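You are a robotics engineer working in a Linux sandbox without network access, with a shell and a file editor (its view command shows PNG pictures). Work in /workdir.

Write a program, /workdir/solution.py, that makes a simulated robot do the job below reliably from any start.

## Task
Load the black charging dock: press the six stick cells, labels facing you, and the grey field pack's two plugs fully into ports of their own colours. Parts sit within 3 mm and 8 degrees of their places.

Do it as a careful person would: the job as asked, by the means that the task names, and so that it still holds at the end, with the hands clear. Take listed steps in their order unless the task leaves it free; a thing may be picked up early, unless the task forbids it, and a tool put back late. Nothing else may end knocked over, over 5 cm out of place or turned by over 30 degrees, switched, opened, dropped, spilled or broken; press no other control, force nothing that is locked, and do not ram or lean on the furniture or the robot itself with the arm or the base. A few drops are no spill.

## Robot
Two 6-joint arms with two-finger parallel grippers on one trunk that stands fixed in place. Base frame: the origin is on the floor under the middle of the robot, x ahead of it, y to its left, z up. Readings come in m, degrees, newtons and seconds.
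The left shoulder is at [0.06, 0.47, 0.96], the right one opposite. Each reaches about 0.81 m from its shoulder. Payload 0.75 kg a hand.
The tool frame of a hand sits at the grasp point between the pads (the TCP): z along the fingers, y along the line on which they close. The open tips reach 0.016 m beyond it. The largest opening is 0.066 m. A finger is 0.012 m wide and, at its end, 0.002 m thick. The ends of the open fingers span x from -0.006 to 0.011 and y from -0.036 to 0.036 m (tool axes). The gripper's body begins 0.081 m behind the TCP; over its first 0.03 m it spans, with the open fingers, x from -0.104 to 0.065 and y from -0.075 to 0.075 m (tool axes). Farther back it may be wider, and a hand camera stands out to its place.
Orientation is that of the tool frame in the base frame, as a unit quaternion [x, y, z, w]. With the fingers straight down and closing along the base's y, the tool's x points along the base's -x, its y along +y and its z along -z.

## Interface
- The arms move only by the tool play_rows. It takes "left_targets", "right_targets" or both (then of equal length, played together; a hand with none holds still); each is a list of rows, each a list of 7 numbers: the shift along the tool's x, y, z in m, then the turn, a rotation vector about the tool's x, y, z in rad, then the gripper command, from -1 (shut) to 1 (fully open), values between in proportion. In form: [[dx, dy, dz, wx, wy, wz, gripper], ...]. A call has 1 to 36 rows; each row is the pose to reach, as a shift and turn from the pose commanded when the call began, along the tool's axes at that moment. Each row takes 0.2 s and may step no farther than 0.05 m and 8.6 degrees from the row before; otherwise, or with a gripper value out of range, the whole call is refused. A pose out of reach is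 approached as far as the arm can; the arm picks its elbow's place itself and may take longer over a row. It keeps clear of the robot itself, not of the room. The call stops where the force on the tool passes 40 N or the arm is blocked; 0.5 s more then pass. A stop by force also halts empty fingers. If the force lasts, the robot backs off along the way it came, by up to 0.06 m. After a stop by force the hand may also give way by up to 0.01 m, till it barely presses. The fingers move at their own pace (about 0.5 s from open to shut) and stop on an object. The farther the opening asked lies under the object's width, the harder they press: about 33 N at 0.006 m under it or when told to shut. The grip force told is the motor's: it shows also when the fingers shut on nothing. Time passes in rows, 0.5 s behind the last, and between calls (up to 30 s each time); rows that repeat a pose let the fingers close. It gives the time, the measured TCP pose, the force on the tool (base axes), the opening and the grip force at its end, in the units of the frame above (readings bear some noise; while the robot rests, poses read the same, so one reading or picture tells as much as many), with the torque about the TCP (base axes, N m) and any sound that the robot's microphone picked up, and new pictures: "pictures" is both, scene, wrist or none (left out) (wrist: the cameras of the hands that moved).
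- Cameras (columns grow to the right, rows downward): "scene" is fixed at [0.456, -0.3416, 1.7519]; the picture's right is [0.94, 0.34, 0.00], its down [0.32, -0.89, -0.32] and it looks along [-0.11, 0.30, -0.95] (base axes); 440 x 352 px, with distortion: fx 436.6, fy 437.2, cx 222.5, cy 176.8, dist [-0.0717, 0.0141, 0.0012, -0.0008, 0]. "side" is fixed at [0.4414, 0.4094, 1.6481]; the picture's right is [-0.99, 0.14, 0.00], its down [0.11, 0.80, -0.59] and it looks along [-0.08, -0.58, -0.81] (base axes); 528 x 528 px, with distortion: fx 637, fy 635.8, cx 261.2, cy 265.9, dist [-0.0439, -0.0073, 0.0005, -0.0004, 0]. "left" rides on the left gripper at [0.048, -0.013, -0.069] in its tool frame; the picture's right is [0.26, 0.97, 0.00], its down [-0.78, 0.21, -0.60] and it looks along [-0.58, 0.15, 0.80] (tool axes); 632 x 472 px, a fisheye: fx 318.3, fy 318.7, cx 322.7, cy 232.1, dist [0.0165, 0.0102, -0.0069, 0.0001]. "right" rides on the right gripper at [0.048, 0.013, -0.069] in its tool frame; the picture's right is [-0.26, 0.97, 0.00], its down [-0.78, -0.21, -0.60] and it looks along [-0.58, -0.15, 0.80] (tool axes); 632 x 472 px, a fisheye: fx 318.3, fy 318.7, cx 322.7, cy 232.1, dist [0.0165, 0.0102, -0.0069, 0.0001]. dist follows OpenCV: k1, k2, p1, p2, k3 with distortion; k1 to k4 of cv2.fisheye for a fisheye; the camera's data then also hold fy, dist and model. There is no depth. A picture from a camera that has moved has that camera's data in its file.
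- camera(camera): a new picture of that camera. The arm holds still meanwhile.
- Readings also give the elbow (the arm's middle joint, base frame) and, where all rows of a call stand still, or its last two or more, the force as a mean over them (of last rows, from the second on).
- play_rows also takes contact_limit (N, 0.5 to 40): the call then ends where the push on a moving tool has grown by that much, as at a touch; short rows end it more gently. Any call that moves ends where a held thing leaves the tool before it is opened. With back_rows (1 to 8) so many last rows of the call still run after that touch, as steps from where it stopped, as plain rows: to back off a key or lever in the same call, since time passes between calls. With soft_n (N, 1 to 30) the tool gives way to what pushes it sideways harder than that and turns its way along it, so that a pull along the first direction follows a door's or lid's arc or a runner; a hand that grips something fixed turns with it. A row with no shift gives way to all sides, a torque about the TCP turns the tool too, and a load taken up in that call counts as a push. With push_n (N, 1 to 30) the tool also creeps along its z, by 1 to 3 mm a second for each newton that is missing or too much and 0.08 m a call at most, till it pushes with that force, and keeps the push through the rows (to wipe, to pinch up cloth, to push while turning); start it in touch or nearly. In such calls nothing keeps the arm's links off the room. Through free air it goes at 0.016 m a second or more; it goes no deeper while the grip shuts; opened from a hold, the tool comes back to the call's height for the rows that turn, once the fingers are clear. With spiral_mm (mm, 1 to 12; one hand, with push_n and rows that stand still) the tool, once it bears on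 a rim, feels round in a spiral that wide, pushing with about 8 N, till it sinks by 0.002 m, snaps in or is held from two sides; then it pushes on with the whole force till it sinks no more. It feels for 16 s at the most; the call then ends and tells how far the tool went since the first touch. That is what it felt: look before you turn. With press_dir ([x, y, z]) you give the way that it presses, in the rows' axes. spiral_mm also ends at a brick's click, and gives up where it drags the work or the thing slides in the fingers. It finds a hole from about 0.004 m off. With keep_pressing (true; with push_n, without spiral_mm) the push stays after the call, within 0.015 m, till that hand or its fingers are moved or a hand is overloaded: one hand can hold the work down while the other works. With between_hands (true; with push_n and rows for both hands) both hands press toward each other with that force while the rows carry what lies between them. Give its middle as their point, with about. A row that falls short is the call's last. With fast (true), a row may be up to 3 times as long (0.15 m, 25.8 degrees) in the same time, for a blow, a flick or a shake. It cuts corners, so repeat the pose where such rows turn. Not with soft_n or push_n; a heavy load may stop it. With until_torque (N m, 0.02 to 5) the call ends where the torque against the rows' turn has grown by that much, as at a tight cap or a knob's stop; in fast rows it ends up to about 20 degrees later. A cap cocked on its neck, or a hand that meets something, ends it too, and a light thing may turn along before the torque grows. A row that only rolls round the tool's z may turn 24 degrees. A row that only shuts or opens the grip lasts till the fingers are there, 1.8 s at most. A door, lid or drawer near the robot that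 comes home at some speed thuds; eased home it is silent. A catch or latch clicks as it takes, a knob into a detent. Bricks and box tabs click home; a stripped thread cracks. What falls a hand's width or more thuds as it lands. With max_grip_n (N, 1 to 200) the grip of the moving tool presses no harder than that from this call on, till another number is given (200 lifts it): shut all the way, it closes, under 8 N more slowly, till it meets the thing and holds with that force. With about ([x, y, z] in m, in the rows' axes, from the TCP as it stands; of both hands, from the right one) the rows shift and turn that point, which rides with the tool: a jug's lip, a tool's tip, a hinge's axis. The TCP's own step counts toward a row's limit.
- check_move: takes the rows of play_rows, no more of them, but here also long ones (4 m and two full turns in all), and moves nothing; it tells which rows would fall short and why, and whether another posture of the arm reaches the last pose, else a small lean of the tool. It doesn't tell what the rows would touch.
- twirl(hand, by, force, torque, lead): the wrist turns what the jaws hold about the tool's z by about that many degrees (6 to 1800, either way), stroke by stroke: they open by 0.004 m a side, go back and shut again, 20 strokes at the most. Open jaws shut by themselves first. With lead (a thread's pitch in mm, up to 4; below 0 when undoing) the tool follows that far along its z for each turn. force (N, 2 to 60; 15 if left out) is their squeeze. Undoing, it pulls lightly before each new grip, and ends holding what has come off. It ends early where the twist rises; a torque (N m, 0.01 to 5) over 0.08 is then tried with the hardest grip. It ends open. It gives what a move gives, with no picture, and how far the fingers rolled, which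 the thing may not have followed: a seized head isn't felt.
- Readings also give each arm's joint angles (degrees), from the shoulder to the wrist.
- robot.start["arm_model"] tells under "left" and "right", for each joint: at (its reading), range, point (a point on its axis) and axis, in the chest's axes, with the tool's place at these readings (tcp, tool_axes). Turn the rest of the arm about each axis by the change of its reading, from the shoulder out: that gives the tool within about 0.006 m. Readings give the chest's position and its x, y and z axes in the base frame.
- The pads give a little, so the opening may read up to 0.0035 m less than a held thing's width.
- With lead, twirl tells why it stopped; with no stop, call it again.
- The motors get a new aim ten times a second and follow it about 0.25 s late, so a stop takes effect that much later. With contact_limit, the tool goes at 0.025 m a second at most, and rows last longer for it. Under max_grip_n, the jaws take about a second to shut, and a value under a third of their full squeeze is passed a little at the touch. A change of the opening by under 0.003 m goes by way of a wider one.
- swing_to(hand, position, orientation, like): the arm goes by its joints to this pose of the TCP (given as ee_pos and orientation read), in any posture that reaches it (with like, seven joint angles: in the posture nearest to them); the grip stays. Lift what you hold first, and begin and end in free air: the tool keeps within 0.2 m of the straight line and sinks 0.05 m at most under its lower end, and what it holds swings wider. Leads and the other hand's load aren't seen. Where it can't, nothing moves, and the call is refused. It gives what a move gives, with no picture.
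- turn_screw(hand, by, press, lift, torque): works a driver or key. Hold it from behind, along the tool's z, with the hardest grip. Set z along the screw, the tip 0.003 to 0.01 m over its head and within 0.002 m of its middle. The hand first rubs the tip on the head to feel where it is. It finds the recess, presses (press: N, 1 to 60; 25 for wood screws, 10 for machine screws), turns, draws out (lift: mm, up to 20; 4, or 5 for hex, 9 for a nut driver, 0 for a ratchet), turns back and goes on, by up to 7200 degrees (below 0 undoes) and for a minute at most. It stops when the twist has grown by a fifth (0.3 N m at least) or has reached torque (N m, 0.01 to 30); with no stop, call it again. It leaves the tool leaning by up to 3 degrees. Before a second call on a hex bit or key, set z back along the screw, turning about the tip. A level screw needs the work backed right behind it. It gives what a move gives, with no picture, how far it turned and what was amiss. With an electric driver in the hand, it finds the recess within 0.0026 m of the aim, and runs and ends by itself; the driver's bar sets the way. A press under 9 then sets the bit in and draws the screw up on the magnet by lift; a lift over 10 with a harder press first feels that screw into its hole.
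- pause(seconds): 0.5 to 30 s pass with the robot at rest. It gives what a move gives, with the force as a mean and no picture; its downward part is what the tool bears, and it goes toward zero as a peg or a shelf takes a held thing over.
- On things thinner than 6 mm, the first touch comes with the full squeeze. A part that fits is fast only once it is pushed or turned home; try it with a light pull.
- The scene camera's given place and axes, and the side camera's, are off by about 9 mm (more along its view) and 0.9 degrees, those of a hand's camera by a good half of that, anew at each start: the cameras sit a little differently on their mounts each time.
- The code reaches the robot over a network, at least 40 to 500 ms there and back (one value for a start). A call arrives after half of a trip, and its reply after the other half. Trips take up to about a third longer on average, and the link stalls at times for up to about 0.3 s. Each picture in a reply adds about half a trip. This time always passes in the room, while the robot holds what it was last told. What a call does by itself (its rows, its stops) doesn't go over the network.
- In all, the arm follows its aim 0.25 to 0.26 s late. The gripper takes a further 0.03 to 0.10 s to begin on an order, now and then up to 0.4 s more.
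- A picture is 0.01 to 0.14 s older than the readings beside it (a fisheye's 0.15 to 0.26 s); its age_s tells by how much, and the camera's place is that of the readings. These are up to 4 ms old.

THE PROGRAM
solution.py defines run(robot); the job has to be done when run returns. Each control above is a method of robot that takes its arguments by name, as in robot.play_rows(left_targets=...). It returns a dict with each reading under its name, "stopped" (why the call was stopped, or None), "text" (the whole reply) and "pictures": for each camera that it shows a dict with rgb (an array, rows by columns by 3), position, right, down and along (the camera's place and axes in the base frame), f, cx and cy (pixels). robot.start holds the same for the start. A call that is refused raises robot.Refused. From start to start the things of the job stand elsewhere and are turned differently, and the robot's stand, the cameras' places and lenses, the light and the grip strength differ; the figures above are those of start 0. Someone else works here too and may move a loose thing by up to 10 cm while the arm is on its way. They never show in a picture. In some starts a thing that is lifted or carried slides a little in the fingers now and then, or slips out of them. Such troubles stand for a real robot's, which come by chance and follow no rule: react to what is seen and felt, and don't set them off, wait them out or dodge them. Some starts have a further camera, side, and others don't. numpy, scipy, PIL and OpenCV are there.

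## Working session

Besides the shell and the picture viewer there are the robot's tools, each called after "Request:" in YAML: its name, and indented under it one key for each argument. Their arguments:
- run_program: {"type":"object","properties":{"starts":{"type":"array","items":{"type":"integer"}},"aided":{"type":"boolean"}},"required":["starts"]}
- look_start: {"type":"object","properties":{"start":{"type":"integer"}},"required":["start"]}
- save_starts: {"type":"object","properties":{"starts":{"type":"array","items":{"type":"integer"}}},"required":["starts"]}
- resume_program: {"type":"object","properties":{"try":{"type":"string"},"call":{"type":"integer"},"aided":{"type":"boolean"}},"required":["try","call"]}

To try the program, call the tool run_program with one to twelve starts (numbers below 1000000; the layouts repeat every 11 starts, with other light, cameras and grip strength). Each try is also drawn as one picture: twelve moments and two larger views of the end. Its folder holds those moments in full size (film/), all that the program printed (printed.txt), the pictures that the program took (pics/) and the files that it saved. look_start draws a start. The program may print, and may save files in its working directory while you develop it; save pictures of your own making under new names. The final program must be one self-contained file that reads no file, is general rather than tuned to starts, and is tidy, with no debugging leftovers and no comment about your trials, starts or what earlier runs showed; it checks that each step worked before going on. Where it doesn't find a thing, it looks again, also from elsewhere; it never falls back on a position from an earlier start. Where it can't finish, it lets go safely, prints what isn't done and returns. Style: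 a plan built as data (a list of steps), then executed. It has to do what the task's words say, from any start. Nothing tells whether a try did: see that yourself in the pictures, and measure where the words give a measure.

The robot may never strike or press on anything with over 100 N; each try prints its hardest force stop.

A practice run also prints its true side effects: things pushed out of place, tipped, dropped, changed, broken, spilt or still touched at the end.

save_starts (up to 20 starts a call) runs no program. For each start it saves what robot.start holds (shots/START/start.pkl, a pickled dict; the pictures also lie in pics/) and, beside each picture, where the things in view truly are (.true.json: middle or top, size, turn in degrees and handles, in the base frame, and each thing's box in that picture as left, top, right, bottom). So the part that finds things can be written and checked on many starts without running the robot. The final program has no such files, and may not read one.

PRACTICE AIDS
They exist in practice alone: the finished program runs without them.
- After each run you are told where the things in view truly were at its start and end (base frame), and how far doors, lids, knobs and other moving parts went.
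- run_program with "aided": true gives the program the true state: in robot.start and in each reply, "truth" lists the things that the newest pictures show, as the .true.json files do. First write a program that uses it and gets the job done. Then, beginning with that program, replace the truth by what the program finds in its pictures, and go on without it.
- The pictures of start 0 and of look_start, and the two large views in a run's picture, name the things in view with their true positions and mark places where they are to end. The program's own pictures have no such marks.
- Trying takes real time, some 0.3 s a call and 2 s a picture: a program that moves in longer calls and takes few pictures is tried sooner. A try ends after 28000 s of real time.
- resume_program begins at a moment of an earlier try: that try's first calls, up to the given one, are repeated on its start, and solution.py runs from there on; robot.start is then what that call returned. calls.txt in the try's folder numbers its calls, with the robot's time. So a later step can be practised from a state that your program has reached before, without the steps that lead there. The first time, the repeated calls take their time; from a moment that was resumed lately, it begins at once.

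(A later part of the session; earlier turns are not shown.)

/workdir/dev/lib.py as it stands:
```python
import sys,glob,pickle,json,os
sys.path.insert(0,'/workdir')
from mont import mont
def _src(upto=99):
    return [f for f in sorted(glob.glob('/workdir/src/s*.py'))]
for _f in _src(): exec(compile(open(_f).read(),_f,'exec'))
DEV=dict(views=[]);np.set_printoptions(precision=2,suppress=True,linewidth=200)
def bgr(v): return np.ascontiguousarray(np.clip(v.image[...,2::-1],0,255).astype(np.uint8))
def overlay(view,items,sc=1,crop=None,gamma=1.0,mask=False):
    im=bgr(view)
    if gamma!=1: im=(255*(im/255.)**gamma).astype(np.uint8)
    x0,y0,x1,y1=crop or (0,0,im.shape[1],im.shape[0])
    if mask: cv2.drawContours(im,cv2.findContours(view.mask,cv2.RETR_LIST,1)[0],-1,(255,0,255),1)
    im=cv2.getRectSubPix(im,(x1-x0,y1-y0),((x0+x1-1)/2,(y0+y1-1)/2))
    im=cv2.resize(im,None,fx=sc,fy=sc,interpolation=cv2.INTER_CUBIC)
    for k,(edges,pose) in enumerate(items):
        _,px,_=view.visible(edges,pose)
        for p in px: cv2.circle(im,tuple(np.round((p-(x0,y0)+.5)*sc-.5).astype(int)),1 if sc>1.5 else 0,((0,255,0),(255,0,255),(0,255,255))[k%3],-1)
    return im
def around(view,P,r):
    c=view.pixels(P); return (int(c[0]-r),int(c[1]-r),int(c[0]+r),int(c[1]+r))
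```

```bash
cd /workdir; cat src/s1*.py
```

```text
# ---------------------------------------------------------------- pictures and edge fitting

# An edge sample holds its point, tangent, outward direction, tone (the weights of red, green,
# blue and their maximum that are higher inside; all zero for any change of colour), two
# normals that must both face the camera, and the least cosine for the first of them.
POINT, TANGENT, OUTWARD, TONE = slice(0, 3), slice(3, 6), slice(6, 9), slice(9, 13)
FIRST, SECOND, SLANT = slice(13, 16), slice(16, 19), 19

ANY = np.zeros(4)
LIGHT = np.array([0.33, 0.34, 0.33, 0])
VIVID = np.array([0, 0, 0, 1.0])
WOOD = np.array([1.5, 0.8, -2.6, 0])
YELLOW = np.array([0.6, 0.6, -1.2, 0])
HUE = {'red': np.array([1.2, -1.2, 0, 0]), 'blue': np.array([-1.2, 0, 1.2, 0])}


def edge(a, b, outward, tone, step, trim, first, second, slant):
    a, b = np.array(a, float), np.array(b, float)
    length = np.linalg.norm(b - a)
    if length < 2 * trim:
        return np.zeros((0, 20))
    along = span(trim, length - trim, step)
    rest = np.r_[unit(b - a), outward, tone, first, second, slant]
    return np.c_[a + np.outer(along, unit(b - a)), np.tile(rest, (len(along), 1))]


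def marking(corners, normal, tone, step, trim):
    """The edges of a flat patch, its corners counter-clockwise about its normal."""
    corners = np.array(corners, float)
    return np.vstack([edge(a, b, unit(np.cross(b - a, normal)), tone, step, trim, normal, normal, 0.15)
                      for a, b in zip(corners, np.roll(corners, -1, 0))])


def ridge(a, b, one, other, tone, step, trim, crease):
    """The edge between two faces, wherever it shows as an outline or, if wanted, as a crease."""
    sights = [(one, -other), (other, -one)] + [(one, other)] * crease
    return np.vstack([edge(a, b, unit(one + other) if k < 2 else other - one, tone if k < 2 else ANY, step, trim, *normals, 0.0)
                      for k, normals in enumerate(sights)])


def seam(corners, tone, step):
    """The line round a prism below which it has a tone."""
    return np.vstack([edge(a, b, Z, tone, step, 1.2, *[unit(np.cross(b - a, Z))] * 2, 0.2)
                      for a, b in zip(corners, np.roll(corners, -1, 0))])


def outline(thickness, width, z=0.0, bevel=0.0, key=None):
    """A level rectangle with bevelled corners; key is the bevel at its -y end."""
    x, y, key = thickness / 2, width / 2, bevel if key is None else key
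    corners = [(x, y - bevel), (x - bevel, y), (bevel - x, y), (-x, y - bevel),
               (-x, key - y), (key - x, -y), (x - key, -y), (x, key - y)]
    return np.array([(*c, z) for c, d in zip(corners, corners[1:] + corners[:1]) if c != d])


def prism(base, height, tone, step, trim, parts=('sides', 'top', 'bottom'), creases=False):
    """The edges of an upright prism."""
    ends = np.roll(base, -1, 0)
    normals = unit(np.cross(ends - base, Z))
    found = []
    for a, b, normal, before in zip(base, ends, normals, np.roll(normals, 1, 0)):
        if 'sides' in parts:
            found.append(ridge(a, a + height * Z, normal, before, tone, step, trim, creases))
        if 'top' in parts:
            found.append(ridge(a + height * Z, b + height * Z, normal, Z, tone, step, trim, creases))
        if 'bottom' in parts:
            found.append(ridge(a, b, normal, -Z, tone, step, trim, False))
    return np.vstack(found)


def moved_edges(pose, edges):
    edges = edges.copy()
    edges[:, POINT] = carry(pose, edges[:, POINT])
    for part in (TANGENT, OUTWARD, FIRST, SECOND):
        edges[:, part] = edges[:, part] @ pose[:3, :3].T
    return edges


def sample(image, pixels):
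    flat = np.asarray(pixels, np.float32).reshape(-1, 2)
    padded = np.zeros((-(-max(len(flat), 1) // 1024) * 1024, 2), np.float32)
    padded[:len(flat)] = flat
    values = cv2.remap(image, padded.reshape(-1, 1024, 2), None, cv2.INTER_LINEAR,
                       borderMode=cv2.BORDER_REPLICATE)
    return values.reshape(len(padded), -1)[:len(flat)].reshape(*np.shape(pixels)[:-1], *image.shape[2:])


def contrast(inside, outside, tones):
    """How strongly pairs of colours differ in the way that the tones expect."""
    step = inside - outside
    signed = (step * tones).sum(-1)
    return np.where(tones.any(-1), signed, np.linalg.norm(step[..., :3], axis=-1) * 0.6)


class View:
    """A picture with its lens, the camera's pose and a mask of what the hand hides."""

    def __init__(self, picture):
        rgb = picture['rgb'].astype(np.float32)
        self.image = np.dstack([rgb, rgb.max(2)])
        self.lens = {key: value for key, value in picture.items() if key != 'rgb'}
        axes = np.array([picture['right'], picture['down'], picture['along']], float).T
        self.pose = frame(nearest_rotation(axes), np.array(picture['position']) * 1000)
        self.rim = np.ones(rgb.shape[:2], np.uint8)
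        self.rim[4:-4, 4:-4] = 0
        if picture.get('model') == 'fisheye':
            rows, columns = np.indices(self.rim.shape)
            self.rim[np.hypot(columns - picture['cx'], rows - picture['cy']) > 1.09 * picture['f']] = 1
        self.mask = self.rim.copy()

    def pixels(self, points):
        """Where points given in the camera's frame show."""
        lens = self.lens
        k = lens.get('dist', np.zeros(5))
        x, y, z = np.moveaxis(points, -1, 0)
        if lens.get('model') == 'fisheye':
            radius = np.hypot(x, y) + 1e-9
            angle = np.minimum(np.arctan2(radius, z), 1.5)
            s = angle ** 2
            gain = angle * (1 + s * (k[0] + s * (k[1] + s * (k[2] + s * k[3])))) / radius
            u, v = x * gain, y * gain
        else:
            x, y = np.clip(np.array([x, y]) / np.maximum(z, 1), -1.2, 1.2)
            s = x * x + y * y
            gain = 1 + s * (k[0] + s * (k[1] + s * k[4]))
            u = x * gain + 2 * k[2] * x * y + k[3] * (s + 2 * x * x)
            v = y * gain + k[2] * (s + 2 * y * y) + 2 * k[3] * x * y
        return np.stack([lens['f'] * u + lens['cx'], lens.get('fy', lens['f']) * v + lens['cy']], -1)

    def project(self, points):
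        return self.pixels(carry(inverse(self.pose), points))

    def shows(self, pixels):
        return sample(self.mask, pixels) == 0

    def cover(self, points):
        """Mask the hull of points given in the camera's frame."""
        hull = cv2.convexHull(np.round(self.pixels(points)).astype(np.int32))
        cv2.fillConvexPoly(self.mask, hull, 1)
        cv2.polylines(self.mask, [hull], True, 1, 5)

    def without(self, boxes):
        """A copy with these boxes masked."""
        view = copy.copy(self)
        view.mask = self.mask.copy()
        for box in boxes:
            view.cover(carry(inverse(self.pose), box.skin(15)))
        return view

    def visible(self, edges, pose):
        """The edges that show with their frame at pose in the camera's, their pixels and normals."""
        seen = moved_edges(pose, edges)
        points = seen[:, POINT]
        pixels, back = self.pixels(points), unit(-points)
        tangents = self.pixels(points + 0.1 * seen[:, TANGENT]) - pixels
        normals = unit(tangents[:, ::-1] * (1, -1))
        outward = self.pixels(points + 0.1 * seen[:, OUTWARD]) - pixels
        normals *= np.sign((normals * outward).sum(1))[:, None]
        keep = (((back * seen[:, FIRST]).sum(1) > seen[:, SLANT]) & ((back * seen[:, SECOND]).sum(1) > 0)
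                & self.shows(pixels))
        return edges[keep], pixels[keep], normals[keep]

    def match(self, edges, pose, radius):
        """Seek each visible edge across itself: points, pixels found, normals, and the number sought."""
        edges, pixels, normals = self.visible(edges, pose)
        offsets = np.arange(-radius - 1, radius + 1.01, 0.5)
        lines = pixels[:, None] + offsets[:, None] * normals[:, None]
        sideways = (normals[:, ::-1] * (1, -1))[:, None]
        profiles = sum(sample(self.image, lines + k * sideways) for k in (-1, 0, 1)) / 3
        slopes = contrast(profiles[:, :-2], profiles[:, 2:], edges[:, None, TONE])
        slopes /= profiles[..., 3].max(1, keepdims=True) + 15
        peaks = (slopes[:, 1:-1] >= slopes[:, :-2]) & (slopes[:, 1:-1] >= slopes[:, 2:])
        worth = np.minimum(slopes[:, 1:-1], 0.25) * peaks * np.exp(-0.5 * (offsets[2:-2] / (radius + 0.5)) ** 2)
        rows, best = np.arange(len(edges)), worth.argmax(1) + 1
        a, b, c = (slopes[rows, best + k] for k in (-1, 0, 1))
        good = peaks[rows, best - 1] & (b > 0.045)
        found = offsets[best + 1] + 0.25 * (a - c) / np.minimum(a - 2 * b + c, -1e-6)
        return edges[good, POINT], (pixels + found[:, None] * normals)[good], normals[good], len(edges)


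# A target ties edges to a view; place(x) is the pose of their frame in the camera's for the state x.
Target = namedtuple('Target', 'view edges place')
Fit = namedtuple('Fit', 'state spread hits sought')


def agreement(result):
    """The share of the edges sought that a fit found, marked down where they are few."""
    return result.hits.sum() / (result.sought.sum() + 8)


def slopes_of(function, x, spread):
    """The derivative of a function along the columns of spread."""
    here = function(x)
    return here, np.stack([(function(x + 0.01 * column) - here) * 100 for column in spread.T], -1)


def best_apart(scores, places, gap, count):
    """The indices of the best scores whose places lie a gap apart."""
    order, kept = np.argsort(-scores), []
    while len(order) and len(kept) < count:
        kept.append(order[0])
        order = order[np.linalg.norm(places[order] - places[order[0]], axis=1) > gap]
    return kept


def search(targets, x, spread, count):
    """The states near x, within about three spreads, at which the edges agree best with the views."""
    seen = []
    for view, edges, place in targets:
        edges, _, normals = view.visible(edges, place(x))
        thin = slice(None, None, 1 + len(edges) // 150)
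        seen += [(view, edges[thin], normals[thin], place)] * bool(len(edges))
    if sum(len(edges) for _, edges, _, _ in seen) < 12:
        return []
    pixels, slopes = slopes_of(lambda y: np.vstack([view.pixels(carry(place(y), edges[:, POINT]))
                                                    for view, edges, _, place in seen]), x, spread)
    _, sizes, ways = np.linalg.svd(slopes.reshape(-1, spread.shape[1]) / np.sqrt(len(pixels)), full_matrices=False)
    step, chance = 2.0, np.random.default_rng(0)
    while np.prod(2 * (3 * sizes // step) + 1) > 4000:
        step *= 1.1
    trials = grid(*[np.arange(-n, n + 1) * step / (size + 1e-9)
                    for size, n in zip(sizes[:6], 3 * sizes // step)]) @ ways[:6]
    while True:
        scores, first, scale = -0.1 * (trials ** 2).sum(1), 0, max(step, 1.8)
        for view, edges, normals, _ in seen:
            image, rows = cv2.GaussianBlur(view.image, (0, 0), 0.45 * scale), slice(first, first + len(edges))
            spots = pixels[rows] + np.moveaxis(slopes[rows] @ trials.T, -1, 0)
            inside, outside = (sample(image, spots + k * scale * normals) for k in (-0.7, 0.7))
            brightness = np.maximum(inside[..., 3], outside[..., 3]) + 15
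            scores += np.clip(contrast(inside, outside, edges[:, TONE]) / brightness, -0.3, 0.14 * scale ** 0.7).sum(1)
            first += len(edges)
        trials = trials[best_apart(scores, trials @ ways.T * sizes, 1.5 * scale, 12 if step > 1.5 else count)]
        if step <= 1.5:
            return [x + spread @ trial for trial in trials]
        step *= 0.6
        scatter = chance.normal(size=(80, len(sizes))) * np.minimum(0.7 * step / (sizes + 1e-9), 0.7) @ ways
        trials = (trials[:, None] + np.vstack([0 * ways[0], scatter])).reshape(-1, len(sizes))


def fit(targets, mean, spread, start, radii=(5, 3, 2, 2)):
    """Fit a state to the edges, given its prior mean and the root of its covariance."""
    own = np.linalg.lstsq(spread, start - mean, rcond=None)[0]
    identity = np.eye(len(own))
    for radius in radii:
        matches = [view.match(edges, place(mean + spread @ own), radius) for view, edges, place in targets]

        def misses(x):
            return np.concatenate([((view.pixels(carry(place(x), points)) - found) * normals).sum(1)
                                   for (view, _, place), (points, found, normals, _) in zip(targets, matches)])

        miss, slopes = slopes_of(misses, mean + spread @ own, spread)
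        for _ in range(5):
            weights = 0.3 / ((0.22 * radius) ** 2 + miss ** 2)
            normal = slopes.T @ (slopes * weights[:, None]) + identity
            change = -np.linalg.solve(normal, slopes.T @ (weights * miss) + own)
            own, miss = own + change, miss + slopes @ change
    close = np.split(np.abs(misses(mean + spread @ own)) < 0.9, np.cumsum([len(m[0]) for m in matches])[:-1])
    return Fit(mean + spread @ own, spread @ np.linalg.cholesky(np.linalg.inv(normal)),
               np.array([c.sum() for c in close]), np.array([m[3] for m in matches]))


def track(targets, mean, spread, start=None, count=3, roam=None):
    """Search, then fit from the best few places and keep the fit that most edges agree with."""
    start = mean if start is None else start
    starts = [start] + search(targets, start, spread if roam is None else roam, count)
    return max((fit(targets, mean, spread, x) for x in starts), key=agreement)


def tints(image):
    """How much of each tint every pixel has, from 0 to 1; white is a little cooler than the table."""
    red, green, blue, top = np.moveaxis(image, -1, 0)
    total, light = top + 12, top / np.percentile(top, 80)
    redness, warmth = (red - np.maximum(green, blue)) / total, cv2.GaussianBlur((red - blue) / total, (0, 0), 0.8)
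    table = np.nonzero(light[:240] > 0.6)
    coolness = np.median(warmth[table]) - warmth
    return {'white': np.clip(np.minimum(coolness - 0.01, 0.2 - coolness) / 0.05, 0, 1) * np.clip(light * 8 - 2, 0, 1),
            'rosy': np.clip((redness - np.median(redness[table]) - 0.08) / 0.12, 0, 1),
            'red': np.clip((redness - 0.2) / 0.2, 0, 1),
            'blue': np.clip(((blue - 0.7 * red - 0.3 * green) / total - 0.22) / 0.2, 0, 1),
            'yellow': np.clip(((np.minimum(red, 1.2 * green) - blue) / total - 0.42) / 0.15, 0, 1),
            'wood': np.clip(((np.minimum(red, 1.25 * green) - blue) / total - 0.15) / 0.12, 0, 1),
            'bright': np.clip(light * 2.5 - 0.9, 0, 1),
            'dark': np.clip(3 - light * 7, 0, 1) * np.clip(2 - (top - image[..., :3].min(-1)) / total * 6, 0, 1)}


def find(view, probes, centre, reach, lifts, step=2.5, yaws=range(-30, 31, 2)):
    """Where a level pattern of (point, tint, weight) probes fits a view best: score, x, y, z, yaw."""
    maps = tints(view.image)
    maps['coloured'] = np.maximum(maps['red'], maps['blue'])
    border = int(max(np.hypot(*point[:2]) for point, _, _ in probes) / step) + 2
    xs, ys = (c + step * np.arange(-int(r / step) - border, int(r / step) + border + 1)
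              for c, r in zip(centre, reach))
    size = len(xs) - 2 * border, len(ys) - 2 * border
    best = (-np.inf,)
    for lift in lifts:
        layers = {}
        for z, tint in {(point[2], tint) for point, tint, _ in probes}:
            pixels = view.project(grid(xs, ys, [centre[2] + lift + z])).reshape(len(xs), len(ys), 2)
            layers[z, tint] = np.where(view.shows(pixels), sample(maps[tint], pixels), np.float32(0.3))
        for yaw in np.radians(yaws):
            score = np.zeros(size, np.float32)
            spots = carry(level(0, 0, 0, yaw), [point for point, _, _ in probes])
            for (i, j, _), (point, tint, weight) in zip(border + np.round(spots / step).astype(int), probes):
                score += weight * layers[point[2], tint][i:i + size[0], j:j + size[1]]
            score = cv2.GaussianBlur(score, (0, 0), 0.8)
            i, j = np.unravel_index(score.argmax(), size)
            best = max(best, (score[i, j], xs[i + border], ys[j + border], centre[2] + lift, yaw))
    return best[0] / sum(weight for _, _, weight in probes if weight > 0), np.array(best[1:])
```

```bash
cd /workdir; ls runs | tail -12; grep -n "==\|feel\|press\|seated\|Setback\|!!" runs/012_start8/dev.txt | sed -n 1,400p | awk '/plug/{f=1} f' | cut -c1-170 | head -150
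```

```text
009_start7
009_start8
009_start9
010_start0
010_start2
010_start8
011_start2
012_start0
012_start1
012_start2
012_start8
013_start2
183:==  yellow plug the wide spare slot call 274
193:    feel [-0.86 -0.28 -4.4 ] [ 0.01  0.31  0.33 -0.2  -0.1   0.09] 0 -1.6
194:    press [0.86 0.28 2.6 ] [ 0.01  0.31  0.33 -0.2  -0.1   0.09]
195:    press [0.69 0.36 2.18] [-0.05 -0.    0.27 -0.01 -0.1   0.05]
196:    press [0.69 0.36 2.18] [-0.1  -0.3   0.16  0.11 -0.    0.05]
197:    press [0.63 0.4  2.26] [-0.17 -0.81  0.43  0.29 -0.22 -0.04]
198:    press [0.59 0.52 2.18] [-0.18 -1.    0.28  0.33 -0.14 -0.01]
199:    press [0.54 0.57 2.2 ] [-0.19 -1.05 -0.2   0.35  0.23  0.2 ]
200:    press [0.44 0.68 2.2 ] [-0.21 -1.28 -0.34  0.42  0.44  0.18]
201:    press [0.34 0.78 2.2 ] [-0.23 -1.52 -0.3   0.49  0.63  0.22]
203:    seated yellow plug the wide spare slot 0.14 [-0.02 -0.01  3.54] 1.1
204:Setback: the yellow plug does not sit in the wide spare slot.
239:==  white plug the white port call 359
249:    feel [-0.76  1.99  0.74] [ 0.07 -0.17  0.35  0.14  0.05  0.09] 0 -1.6
250:    feel [0.03 2.41 0.73] [ 0.01 -0.5   0.39 -0.06  0.13 -0.21] 0 1.6
251:    feel [0.16 2.31 0.74] [ 0.09 -0.48  0.44 -0.17 -0.65  0.05] -0.2 -1.6
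252:    feel [0.09 2.13 0.64] [ 0.04 -0.53  0.47 -0.3  -0.13 -0.19] -0.4 0.8
253:    feel [-0.89  1.91  0.76] [ 0.27 -0.36  0.24 -0.15 -0.66  0.09] -0.4 -4.0
254:    feel [-0.85  2.01  0.75] [ 0.21 -0.51  0.22 -0.12  0.35 -0.41] 0.3 0.1
255:    feel [-0.86  2.02  0.75] [ 0.22 -0.48  0.18  0.54 -0.49 -0.3 ] 1.1 -4.0
256:    feel [0.29 2.51 0.66] [ 0.29 -0.44  0.3  -0.13  0.15 -0.  ] 2.0 -0.5
257:    feel [0.8  1.97 0.87] [ 0.33 -0.47  0.29  0.06 -0.53  0.04] 2.6 -4.0
258:    feel [1.46 1.95 0.87] [ 0.3  -0.45  0.25 -0.17  0.11  0.1 ] 3.0 -1.4
259:    feel [2.06 1.82 0.87] [ 0.27 -0.51  0.33 -0.01 -0.65  0.1 ] 3.2 -4.0
260:    feel [2.41 1.39 0.59] [ 0.3  -0.27 -0.02 -0.27  0.33  0.1 ] 3.3 -1.9
261:    feel [2.8  1.2  0.49] [ 0.25 -0.48 -0.03 -0.03 -0.2   0.06] 3.4 -4.0
262:    feel [3.01 1.08 0.58] [ 0.21 -0.55  0.03 -0.18  0.17 -0.2 ] 3.4 -2.0
264:    feel [-2.24  0.45 -0.01] [ 0.09 -0.29  0.44 -0.06 -0.07  0.13] 0 -1.6
265:    feel [-2.3   0.37 -1.19] [ 0.13 -0.38  0.47 -0.37  0.3   0.29] 0 1.6
266:    feel [-1.92  0.33 -2.38] [ 0.09 -0.51  0.12  0.09 -0.22 -0.39] 0 -1.6
267:    press [-1.92  0.34  4.02] [ 0.09 -0.51  0.12  0.09 -0.22 -0.39]
268:  !! c405 play_rows None ['heard: snap']
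269:    press [-2.    0.78  1.65] [ 0.07 -0.59 -0.01  0.33  0.11 -0.14]
271:    seated white plug the white port 0.51 [-0.25  0.39  0.31] 0.6
282:==  yellow plug the wide spare slot call 427
292:    feel [-0.7   0.77 -4.02] [-0.02  0.11  0.26 -0.04 -0.18 -0.26] 0 -1.6
293:    press [-0.77 -0.7   2.98] [-0.02  0.11  0.26 -0.04 -0.18 -0.26]
294:    press [-0.93 -0.66  1.84] [-0.09 -0.03 -0.03 -0.08  0.27 -0.1 ]
295:    press [-0.68 -0.18  1.67] [-0.17 -0.32 -0.04  0.13  0.34 -0.12]
296:    press [-0.09  0.2   1.67] [-0.25 -0.61 -0.15  0.27  0.4  -0.15]
297:    press [0.12 0.4  1.67] [-0.32 -0.87 -0.27  0.27  0.67 -0.02]
298:    press [0.27 0.47 1.58] [-0.4  -1.18 -0.11  0.51  0.51 -0.24]
299:    press [0.44 0.43 1.52] [-0.4  -1.53 -0.12  0.45  0.45 -0.05]
301:    seated yellow plug the wide spare slot 0.6 [-0.22  0.12  1.19] 7.2
311:==  yellow plug the yellow port call 475
321:    feel [-0.75  1.29  0.4 ] [ 0.04 -0.25  0.39 -0.31 -0.11  0.63] 0 -1.6
322:    feel [-0.64  1.4   0.3 ] [ 0.02 -0.48  0.38 -0.19  0.23  0.27] 0 1.6
323:    feel [-0.79  1.32  0.27] [ 0.14 -0.44  0.45 -0.8  -0.4   0.64] 0.1 -1.6
324:    feel [-0.63  1.34  0.25] [ 0.15 -0.41  0.26 -0.2   0.49 -0.35] 0.4 1.5
325:    feel [-0.88  1.27  0.28] [ 0.26 -0.42  0.22 -0.54 -0.44  0.25] 0.8 -3.4
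326:    feel [-0.47  1.44  0.16] [ 0.28 -0.45  0.33 -0.25  0.68  0.25] 1.5 1.4
327:    feel [-0.69  1.29  0.21] [ 0.4  -0.41  0.3  -0.57 -0.4   0.65] 2.1 -4.0
328:    feel [0.66 2.67 0.22] [ 0.23 -0.44  0.22  0.13  0.27 -0.3 ] 2.9 1.2
329:    feel [0.55 1.75 0.39] [ 0.34 -0.45  0.28 -0.4  -0.6   0.48] 3.3 -4.0
330:    feel [1.04 1.88 0.42] [ 0.34 -0.42  0.22  0.06  0.47  0.12] 3.8 0.2
331:    feel [1.34 1.52 0.47] [ 0.29 -0.57  0.42 -0.32 -0.77  0.44] 4.3 -4.0
332:    feel [1.81 1.6  0.6 ] [ 0.32 -0.38  0.27  0.13  0.31 -0.06] 4.7 -0.3
333:    feel [2.02 1.23 0.56] [ 0.35 -0.45  0.33 -0.28 -0.51  0.2 ] 5.1 -4.0
334:    feel [2.72 1.34 0.4 ] [ 0.32 -0.39  0.28 -0.    0.35  0.13] 5.5 -0.6
335:    feel [3.18 1.43 0.38] [ 0.36 -0.39  0.28 -0.57 -0.42  0.6 ] 5.7 -4.0
337:    feel [-0.54 -0.96  0.89] [-0.09 -0.33  0.51 -0.12 -0.18  0.03] 0 -1.6
338:    feel [-0.56 -0.82  0.78] [-0.07 -0.44  0.42  0.04  0.31 -0.17] 0 1.6
339:    feel [-0.49 -0.74  0.75] [ 0.02 -0.43  0.49 -0.53 -0.39  0.36] 0.2 -1.6
340:    feel [-0.65  0.45 -0.63] [ 0.09 -0.25  0.35 -0.14  0.71  0.09] 0.4 3.0
341:    feel [-0.85  0.35 -1.02] [ 0.12 -0.77  0.38 -0.53 -0.52  0.27] 0.4 -1.9
342:    feel [-0.71  0.84 -1.96] [ 0.18 -0.93  0.39 -0.53  0.72  0.32] 0.4 3.0
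343:    press [-0.7   0.84  5.04] [ 0.18 -0.93  0.39 -0.53  0.72  0.32]
344:    press [-0.42  1.03  4.71] [ 0.04 -1.11  0.11  0.21  0.6  -0.24]
345:    press [-0.12  1.06  4.31] [ 0.02 -1.31  0.18 -0.43  0.47 -0.05]
346:    press [0.08 1.   3.97] [-0.   -1.46  0.01 -0.19  0.57 -0.17]
347:    press [-0.17  0.94  3.84] [ 0.06 -1.68 -0.07 -0.15  0.76 -0.41]
348:    press [0.23 1.   3.47] [ 0.11 -1.87 -0.02 -0.65  0.67 -0.19]
349:  !! c529 play_rows None ['heard: snap']
350:    press [-0.12  0.84  0.51] [ 0.16 -1.89 -0.02 -0.4   0.62 -0.13]
352:    seated yellow plug the yellow port 0.65 [0.   0.19 0.78] 1.7
355:    seated yellow plug the yellow port 0.72 [-0.06  0.51  0.85] 3.0
356:    seated white plug the white port 0.7 [-0.03  0.2   0.28] 1.1
359:    seated blue cell the blue port 1 0.83 [-0.09 -0.16 -0.15] 0.5
360:    seated red cell the red port 2 0.86 [-0.17 -0.14 -0.05] 0.5
361:    seated red cell the red port 3 0.89 [-0.04 -0.22  0.  ] 1.1
364:    seated blue cell the blue port 4 0.87 [-0.3  -0.11  0.12] 1.5
365:    seated blue cell the blue port 5 0.86 [-0.04 -0.04 -0.22] 1.1
366:    seated red cell the red port 6 0.84 [-0.11  0.14 -0.12] 1.0
```

```bash
cd /workdir; grep -h "pack" runs/012_start*/dev.txt | cut -c1-200 | head -30; grep -h "grasp error" runs/012_start*/dev.txt | cut -c1-100 | awk '{printf "%s %s %s %s %s | ", $3,$4,$5,$6,$7}'; echo; free -m; cat dev/sv.py | head -20
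```

```text
    pack 0.46028593 [ -8.   306.     0.     1.75] [ -5.9  306.31  -0.4    1.74] 0.8518518518518519
    pack 0.47741854 [ -8.   312.     0.     1.95] [ -5.9  306.31  -0.41   1.74] 0.8564814814814815
    pack 0.35228348 [-14.   150.     0.     1.75] [-11.64 151.89  -0.08   1.63] 0.20745920745920746
    pack 0.33184794 [-14.   150.     0.     1.47] [-12.02 152.07   0.11   1.62] 0.20232558139534884
    pack 0.44213226 [ -8.   306.     0.     1.68] [ -6.03 306.23  -0.35   1.74] 0.8451025056947609
    pack 0.48011437 [ -8.   306.     0.     1.75] [ -6.03 306.24  -0.35   1.74] 0.8451025056947609
    pack 0.3472041 [-14.   150.     0.     1.54] [-11.93 151.85   0.22   1.63] 0.21445221445221446
    pack 0.31541383 [-11.   150.     0.     1.47] [-24.62 151.41  -0.13   1.65] 0.19861431870669746
    pack 0.47991386 [ -5.   306.     0.     1.75] [ -3.28 307.33  -0.34   1.73] 0.8640350877192983
    pack 0.41720682 [ -5.   315.     0.     1.95] [ -3.28 307.34  -0.34   1.73] 0.8618421052631579
    pack 0.35078883 [-26.   150.     0.     1.61] [-11.16 147.94   0.73   1.54] 0.20903954802259886
    pack 0.29643664 [-35.   171.     0.     2.51] [-35.1  175.75   0.05   2.63] 0.1393643031784841
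    pack 0.4213601 [ -5.   312.     0.     1.95] [ -2.78 307.33  -0.47   1.73] 0.8522427440633246
    pack 0.34720033 [ -5.   315.     0.     1.95] [ -2.81 307.32  -0.47   1.73] 0.8548812664907651
    pack 0.27229798 [-32. 276.   0.   3.] [-33.46 277.41   0.25   2.94] 0.1875
    pack 0.36631835 [-11.   150.     0.     1.47] [  3.55 152.08   0.11   1.45] 0.2613981762917933
    pack 0.4945195 [ -2.   306.     0.     1.75] [ -3.25 307.03  -0.81   1.73] 0.881578947368421
    pack 0.37427598 [ -5.   321.     0.     1.75] [ -3.25 307.04  -0.8    1.73] 0.8859649122807017
    pack 0.43892524 [ -5.   306.     0.     1.75] [ -3.25 307.03  -0.81   1.73] 0.881578947368421
    pack 0.3829994 [ -5.   315.     0.     1.95] [ -3.26 307.03  -0.8    1.73] 0.8859649122807017
    pack 0.3057585 [ -2.   318.     0.     2.37] [ -1.42 304.51  -0.15   2.31] 0.17613636363636365
    pack 0.32987753 [ -5.   315.     0.     1.95] [ -3.06 306.58  -0.35   1.73] 0.8375350140056023
    pack 0.3928386 [ -5.   306.     0.     1.68] [ -3.04 306.57  -0.36   1.73] 0.8431372549019608
    pack 0.29433572 [-50. 192.   0.   3.] [-41.48 197.26   0.11   3.05] 0.2261904761904762
    pack 0.49620616 [ -5.   150.     0.     1.68] [  7.13 149.11  -0.55   1.59] 0.18859649122807018
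    pack 0.3790686 [ -8.   153.     0.     0.91] [ -7.21 151.11  -0.12   0.9 ] 0.1905829596412556
    pack 0.33715707 [  7.   159.     0.     2.16] [ 13.26 153.95  -0.03   2.34] 0.21271929824561403
    pack 0.5330269 [  7.   150.     0.     1.61] [  6.69 149.91  -0.21   1.61] 0.21052631578947367
    pack 0.46842957 [-17.   252.     0.     1.33] [-16.35 253.21  -0.07   1.35] 0.8325123152709359
    pack 0.437027 [-17.   252.     0.     1.33] [-16.35 253.21  -0.07   1.35] 0.8325123152709359
[-1.58 0.69 -0.03]   | [ 0.86 -0.15 0.62]  | [1.12 0.56 0.69]   | [-0.4 -1.09 -0.5 ]  | [-0.45 0.25 -0.3 ]  | [ 0.64 -0.47 0.42]  | [0.19 0.43 1.52]   | [-1.04 -0.62 -0.88]   | [ 1.3 -1.85 2.24]  | [ 0.54 0.54 -0.22]  | [ 0.99 0.05 -0.13]  | [-0.19 2.57 1.54]   | [ 1.13 -0.17 1.7 ] | [ 1. -1.07 1.04]  | [ 1.66 -0.78 0.46]  | [-1.44 0.79 -0.43]   | [-0.9 0.71 0.32]   | [0.36 0.11 1.21]   | [ 2.37 -0.79 1.41]  | [ 2.9 -0.93 1.29]  | [-0.98 -0.32 -2.81]   | [-1.14 1.46 -0.07]   | [-2.22 0.55 -0.16]   | [ 3.08 -0.18 3.37]  | [ 1.83 -0.1 0.71]  | [-0.51 0.1 0.79]   | [ 0.19 -0.39 1.47]  | [-0.31 0.5 1.52]   | [-1.21 -0.72 0.06]   | [ 1.93 -0.49 -0.09]  | [-1.31 0.34 -0.91]   | [-0.87 0.04 -3.89]   | [ 0.24 -0.34 0.05]  | [-0.41 0.62 -0.38]   | [-1.07 0.84 -1.75]   | [-0.23 -0.85 -0.1 ]  | [0.2 0.6 0.41]   | [1. 1.1 0.47]   | [ 0.01 -0.22 0.74]  | [ 0.23 -0.25 0.31]  | 
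               total        used        free      shared  buff/cache   available
Mem:            3984         270        3784          13         106        3714
Swap:              0           0           0
"""sv.py RUN cols scale idx[:x0,y0,x1,y1]... -> v/a.png  (idx suffix r = raw)"""
exec(open('/workdir/dev/lib.py').read())
def unpack(e):
    v=View(dict(e['lens'],rgb=cv2.imdecode(e['png'],1))); v.pose=e['pose']; v.mask=cv2.imdecode(e['mask'],0); v.q=e['q']; return v
def loadrun(r): return pickle.load(open(glob.glob(f'/workdir/runs/{r}*/log.pkl')[0] if not os.path.exists(r) else r+'/log.pkl','rb'))
if __name__=='__main__':
    D=loadrun(sys.argv[1]); ims=[];lab=[]
    for a in sys.argv[4:]:
        t=a.split(':'); raw=t[0].endswith('r'); i=int(t[0].rstrip('r')); e=D['views'][i]; v=unpack(e); crop=tuple(map(int,t[1].split(','))) if len(t)>1 else None
        it=[] if raw else e['items']
        im=overlay(v,[(np.vstack([moved_edges(T,E.astype(float)) for E,T in it]),np.eye(4))] if it else [],float(sys.argv[3]),crop,.75,not raw)
        if 'load' in e and not raw:
            v.mask=v.rim; i2=overlay(v,[(e['load'][0][:0],np.eye(4)),(e['load'][0].astype(float),e['load'][1])],float(sys.argv[3]),crop,.75); m=(i2==(255,0,255)).all(2); im[m]=(0,255,255)
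        ims.append(im); lab.append(f"{i} {e['hand']} {e['tag']}")
    mont(ims,int(sys.argv[2]),'/workdir/v/a.png',lab)
```

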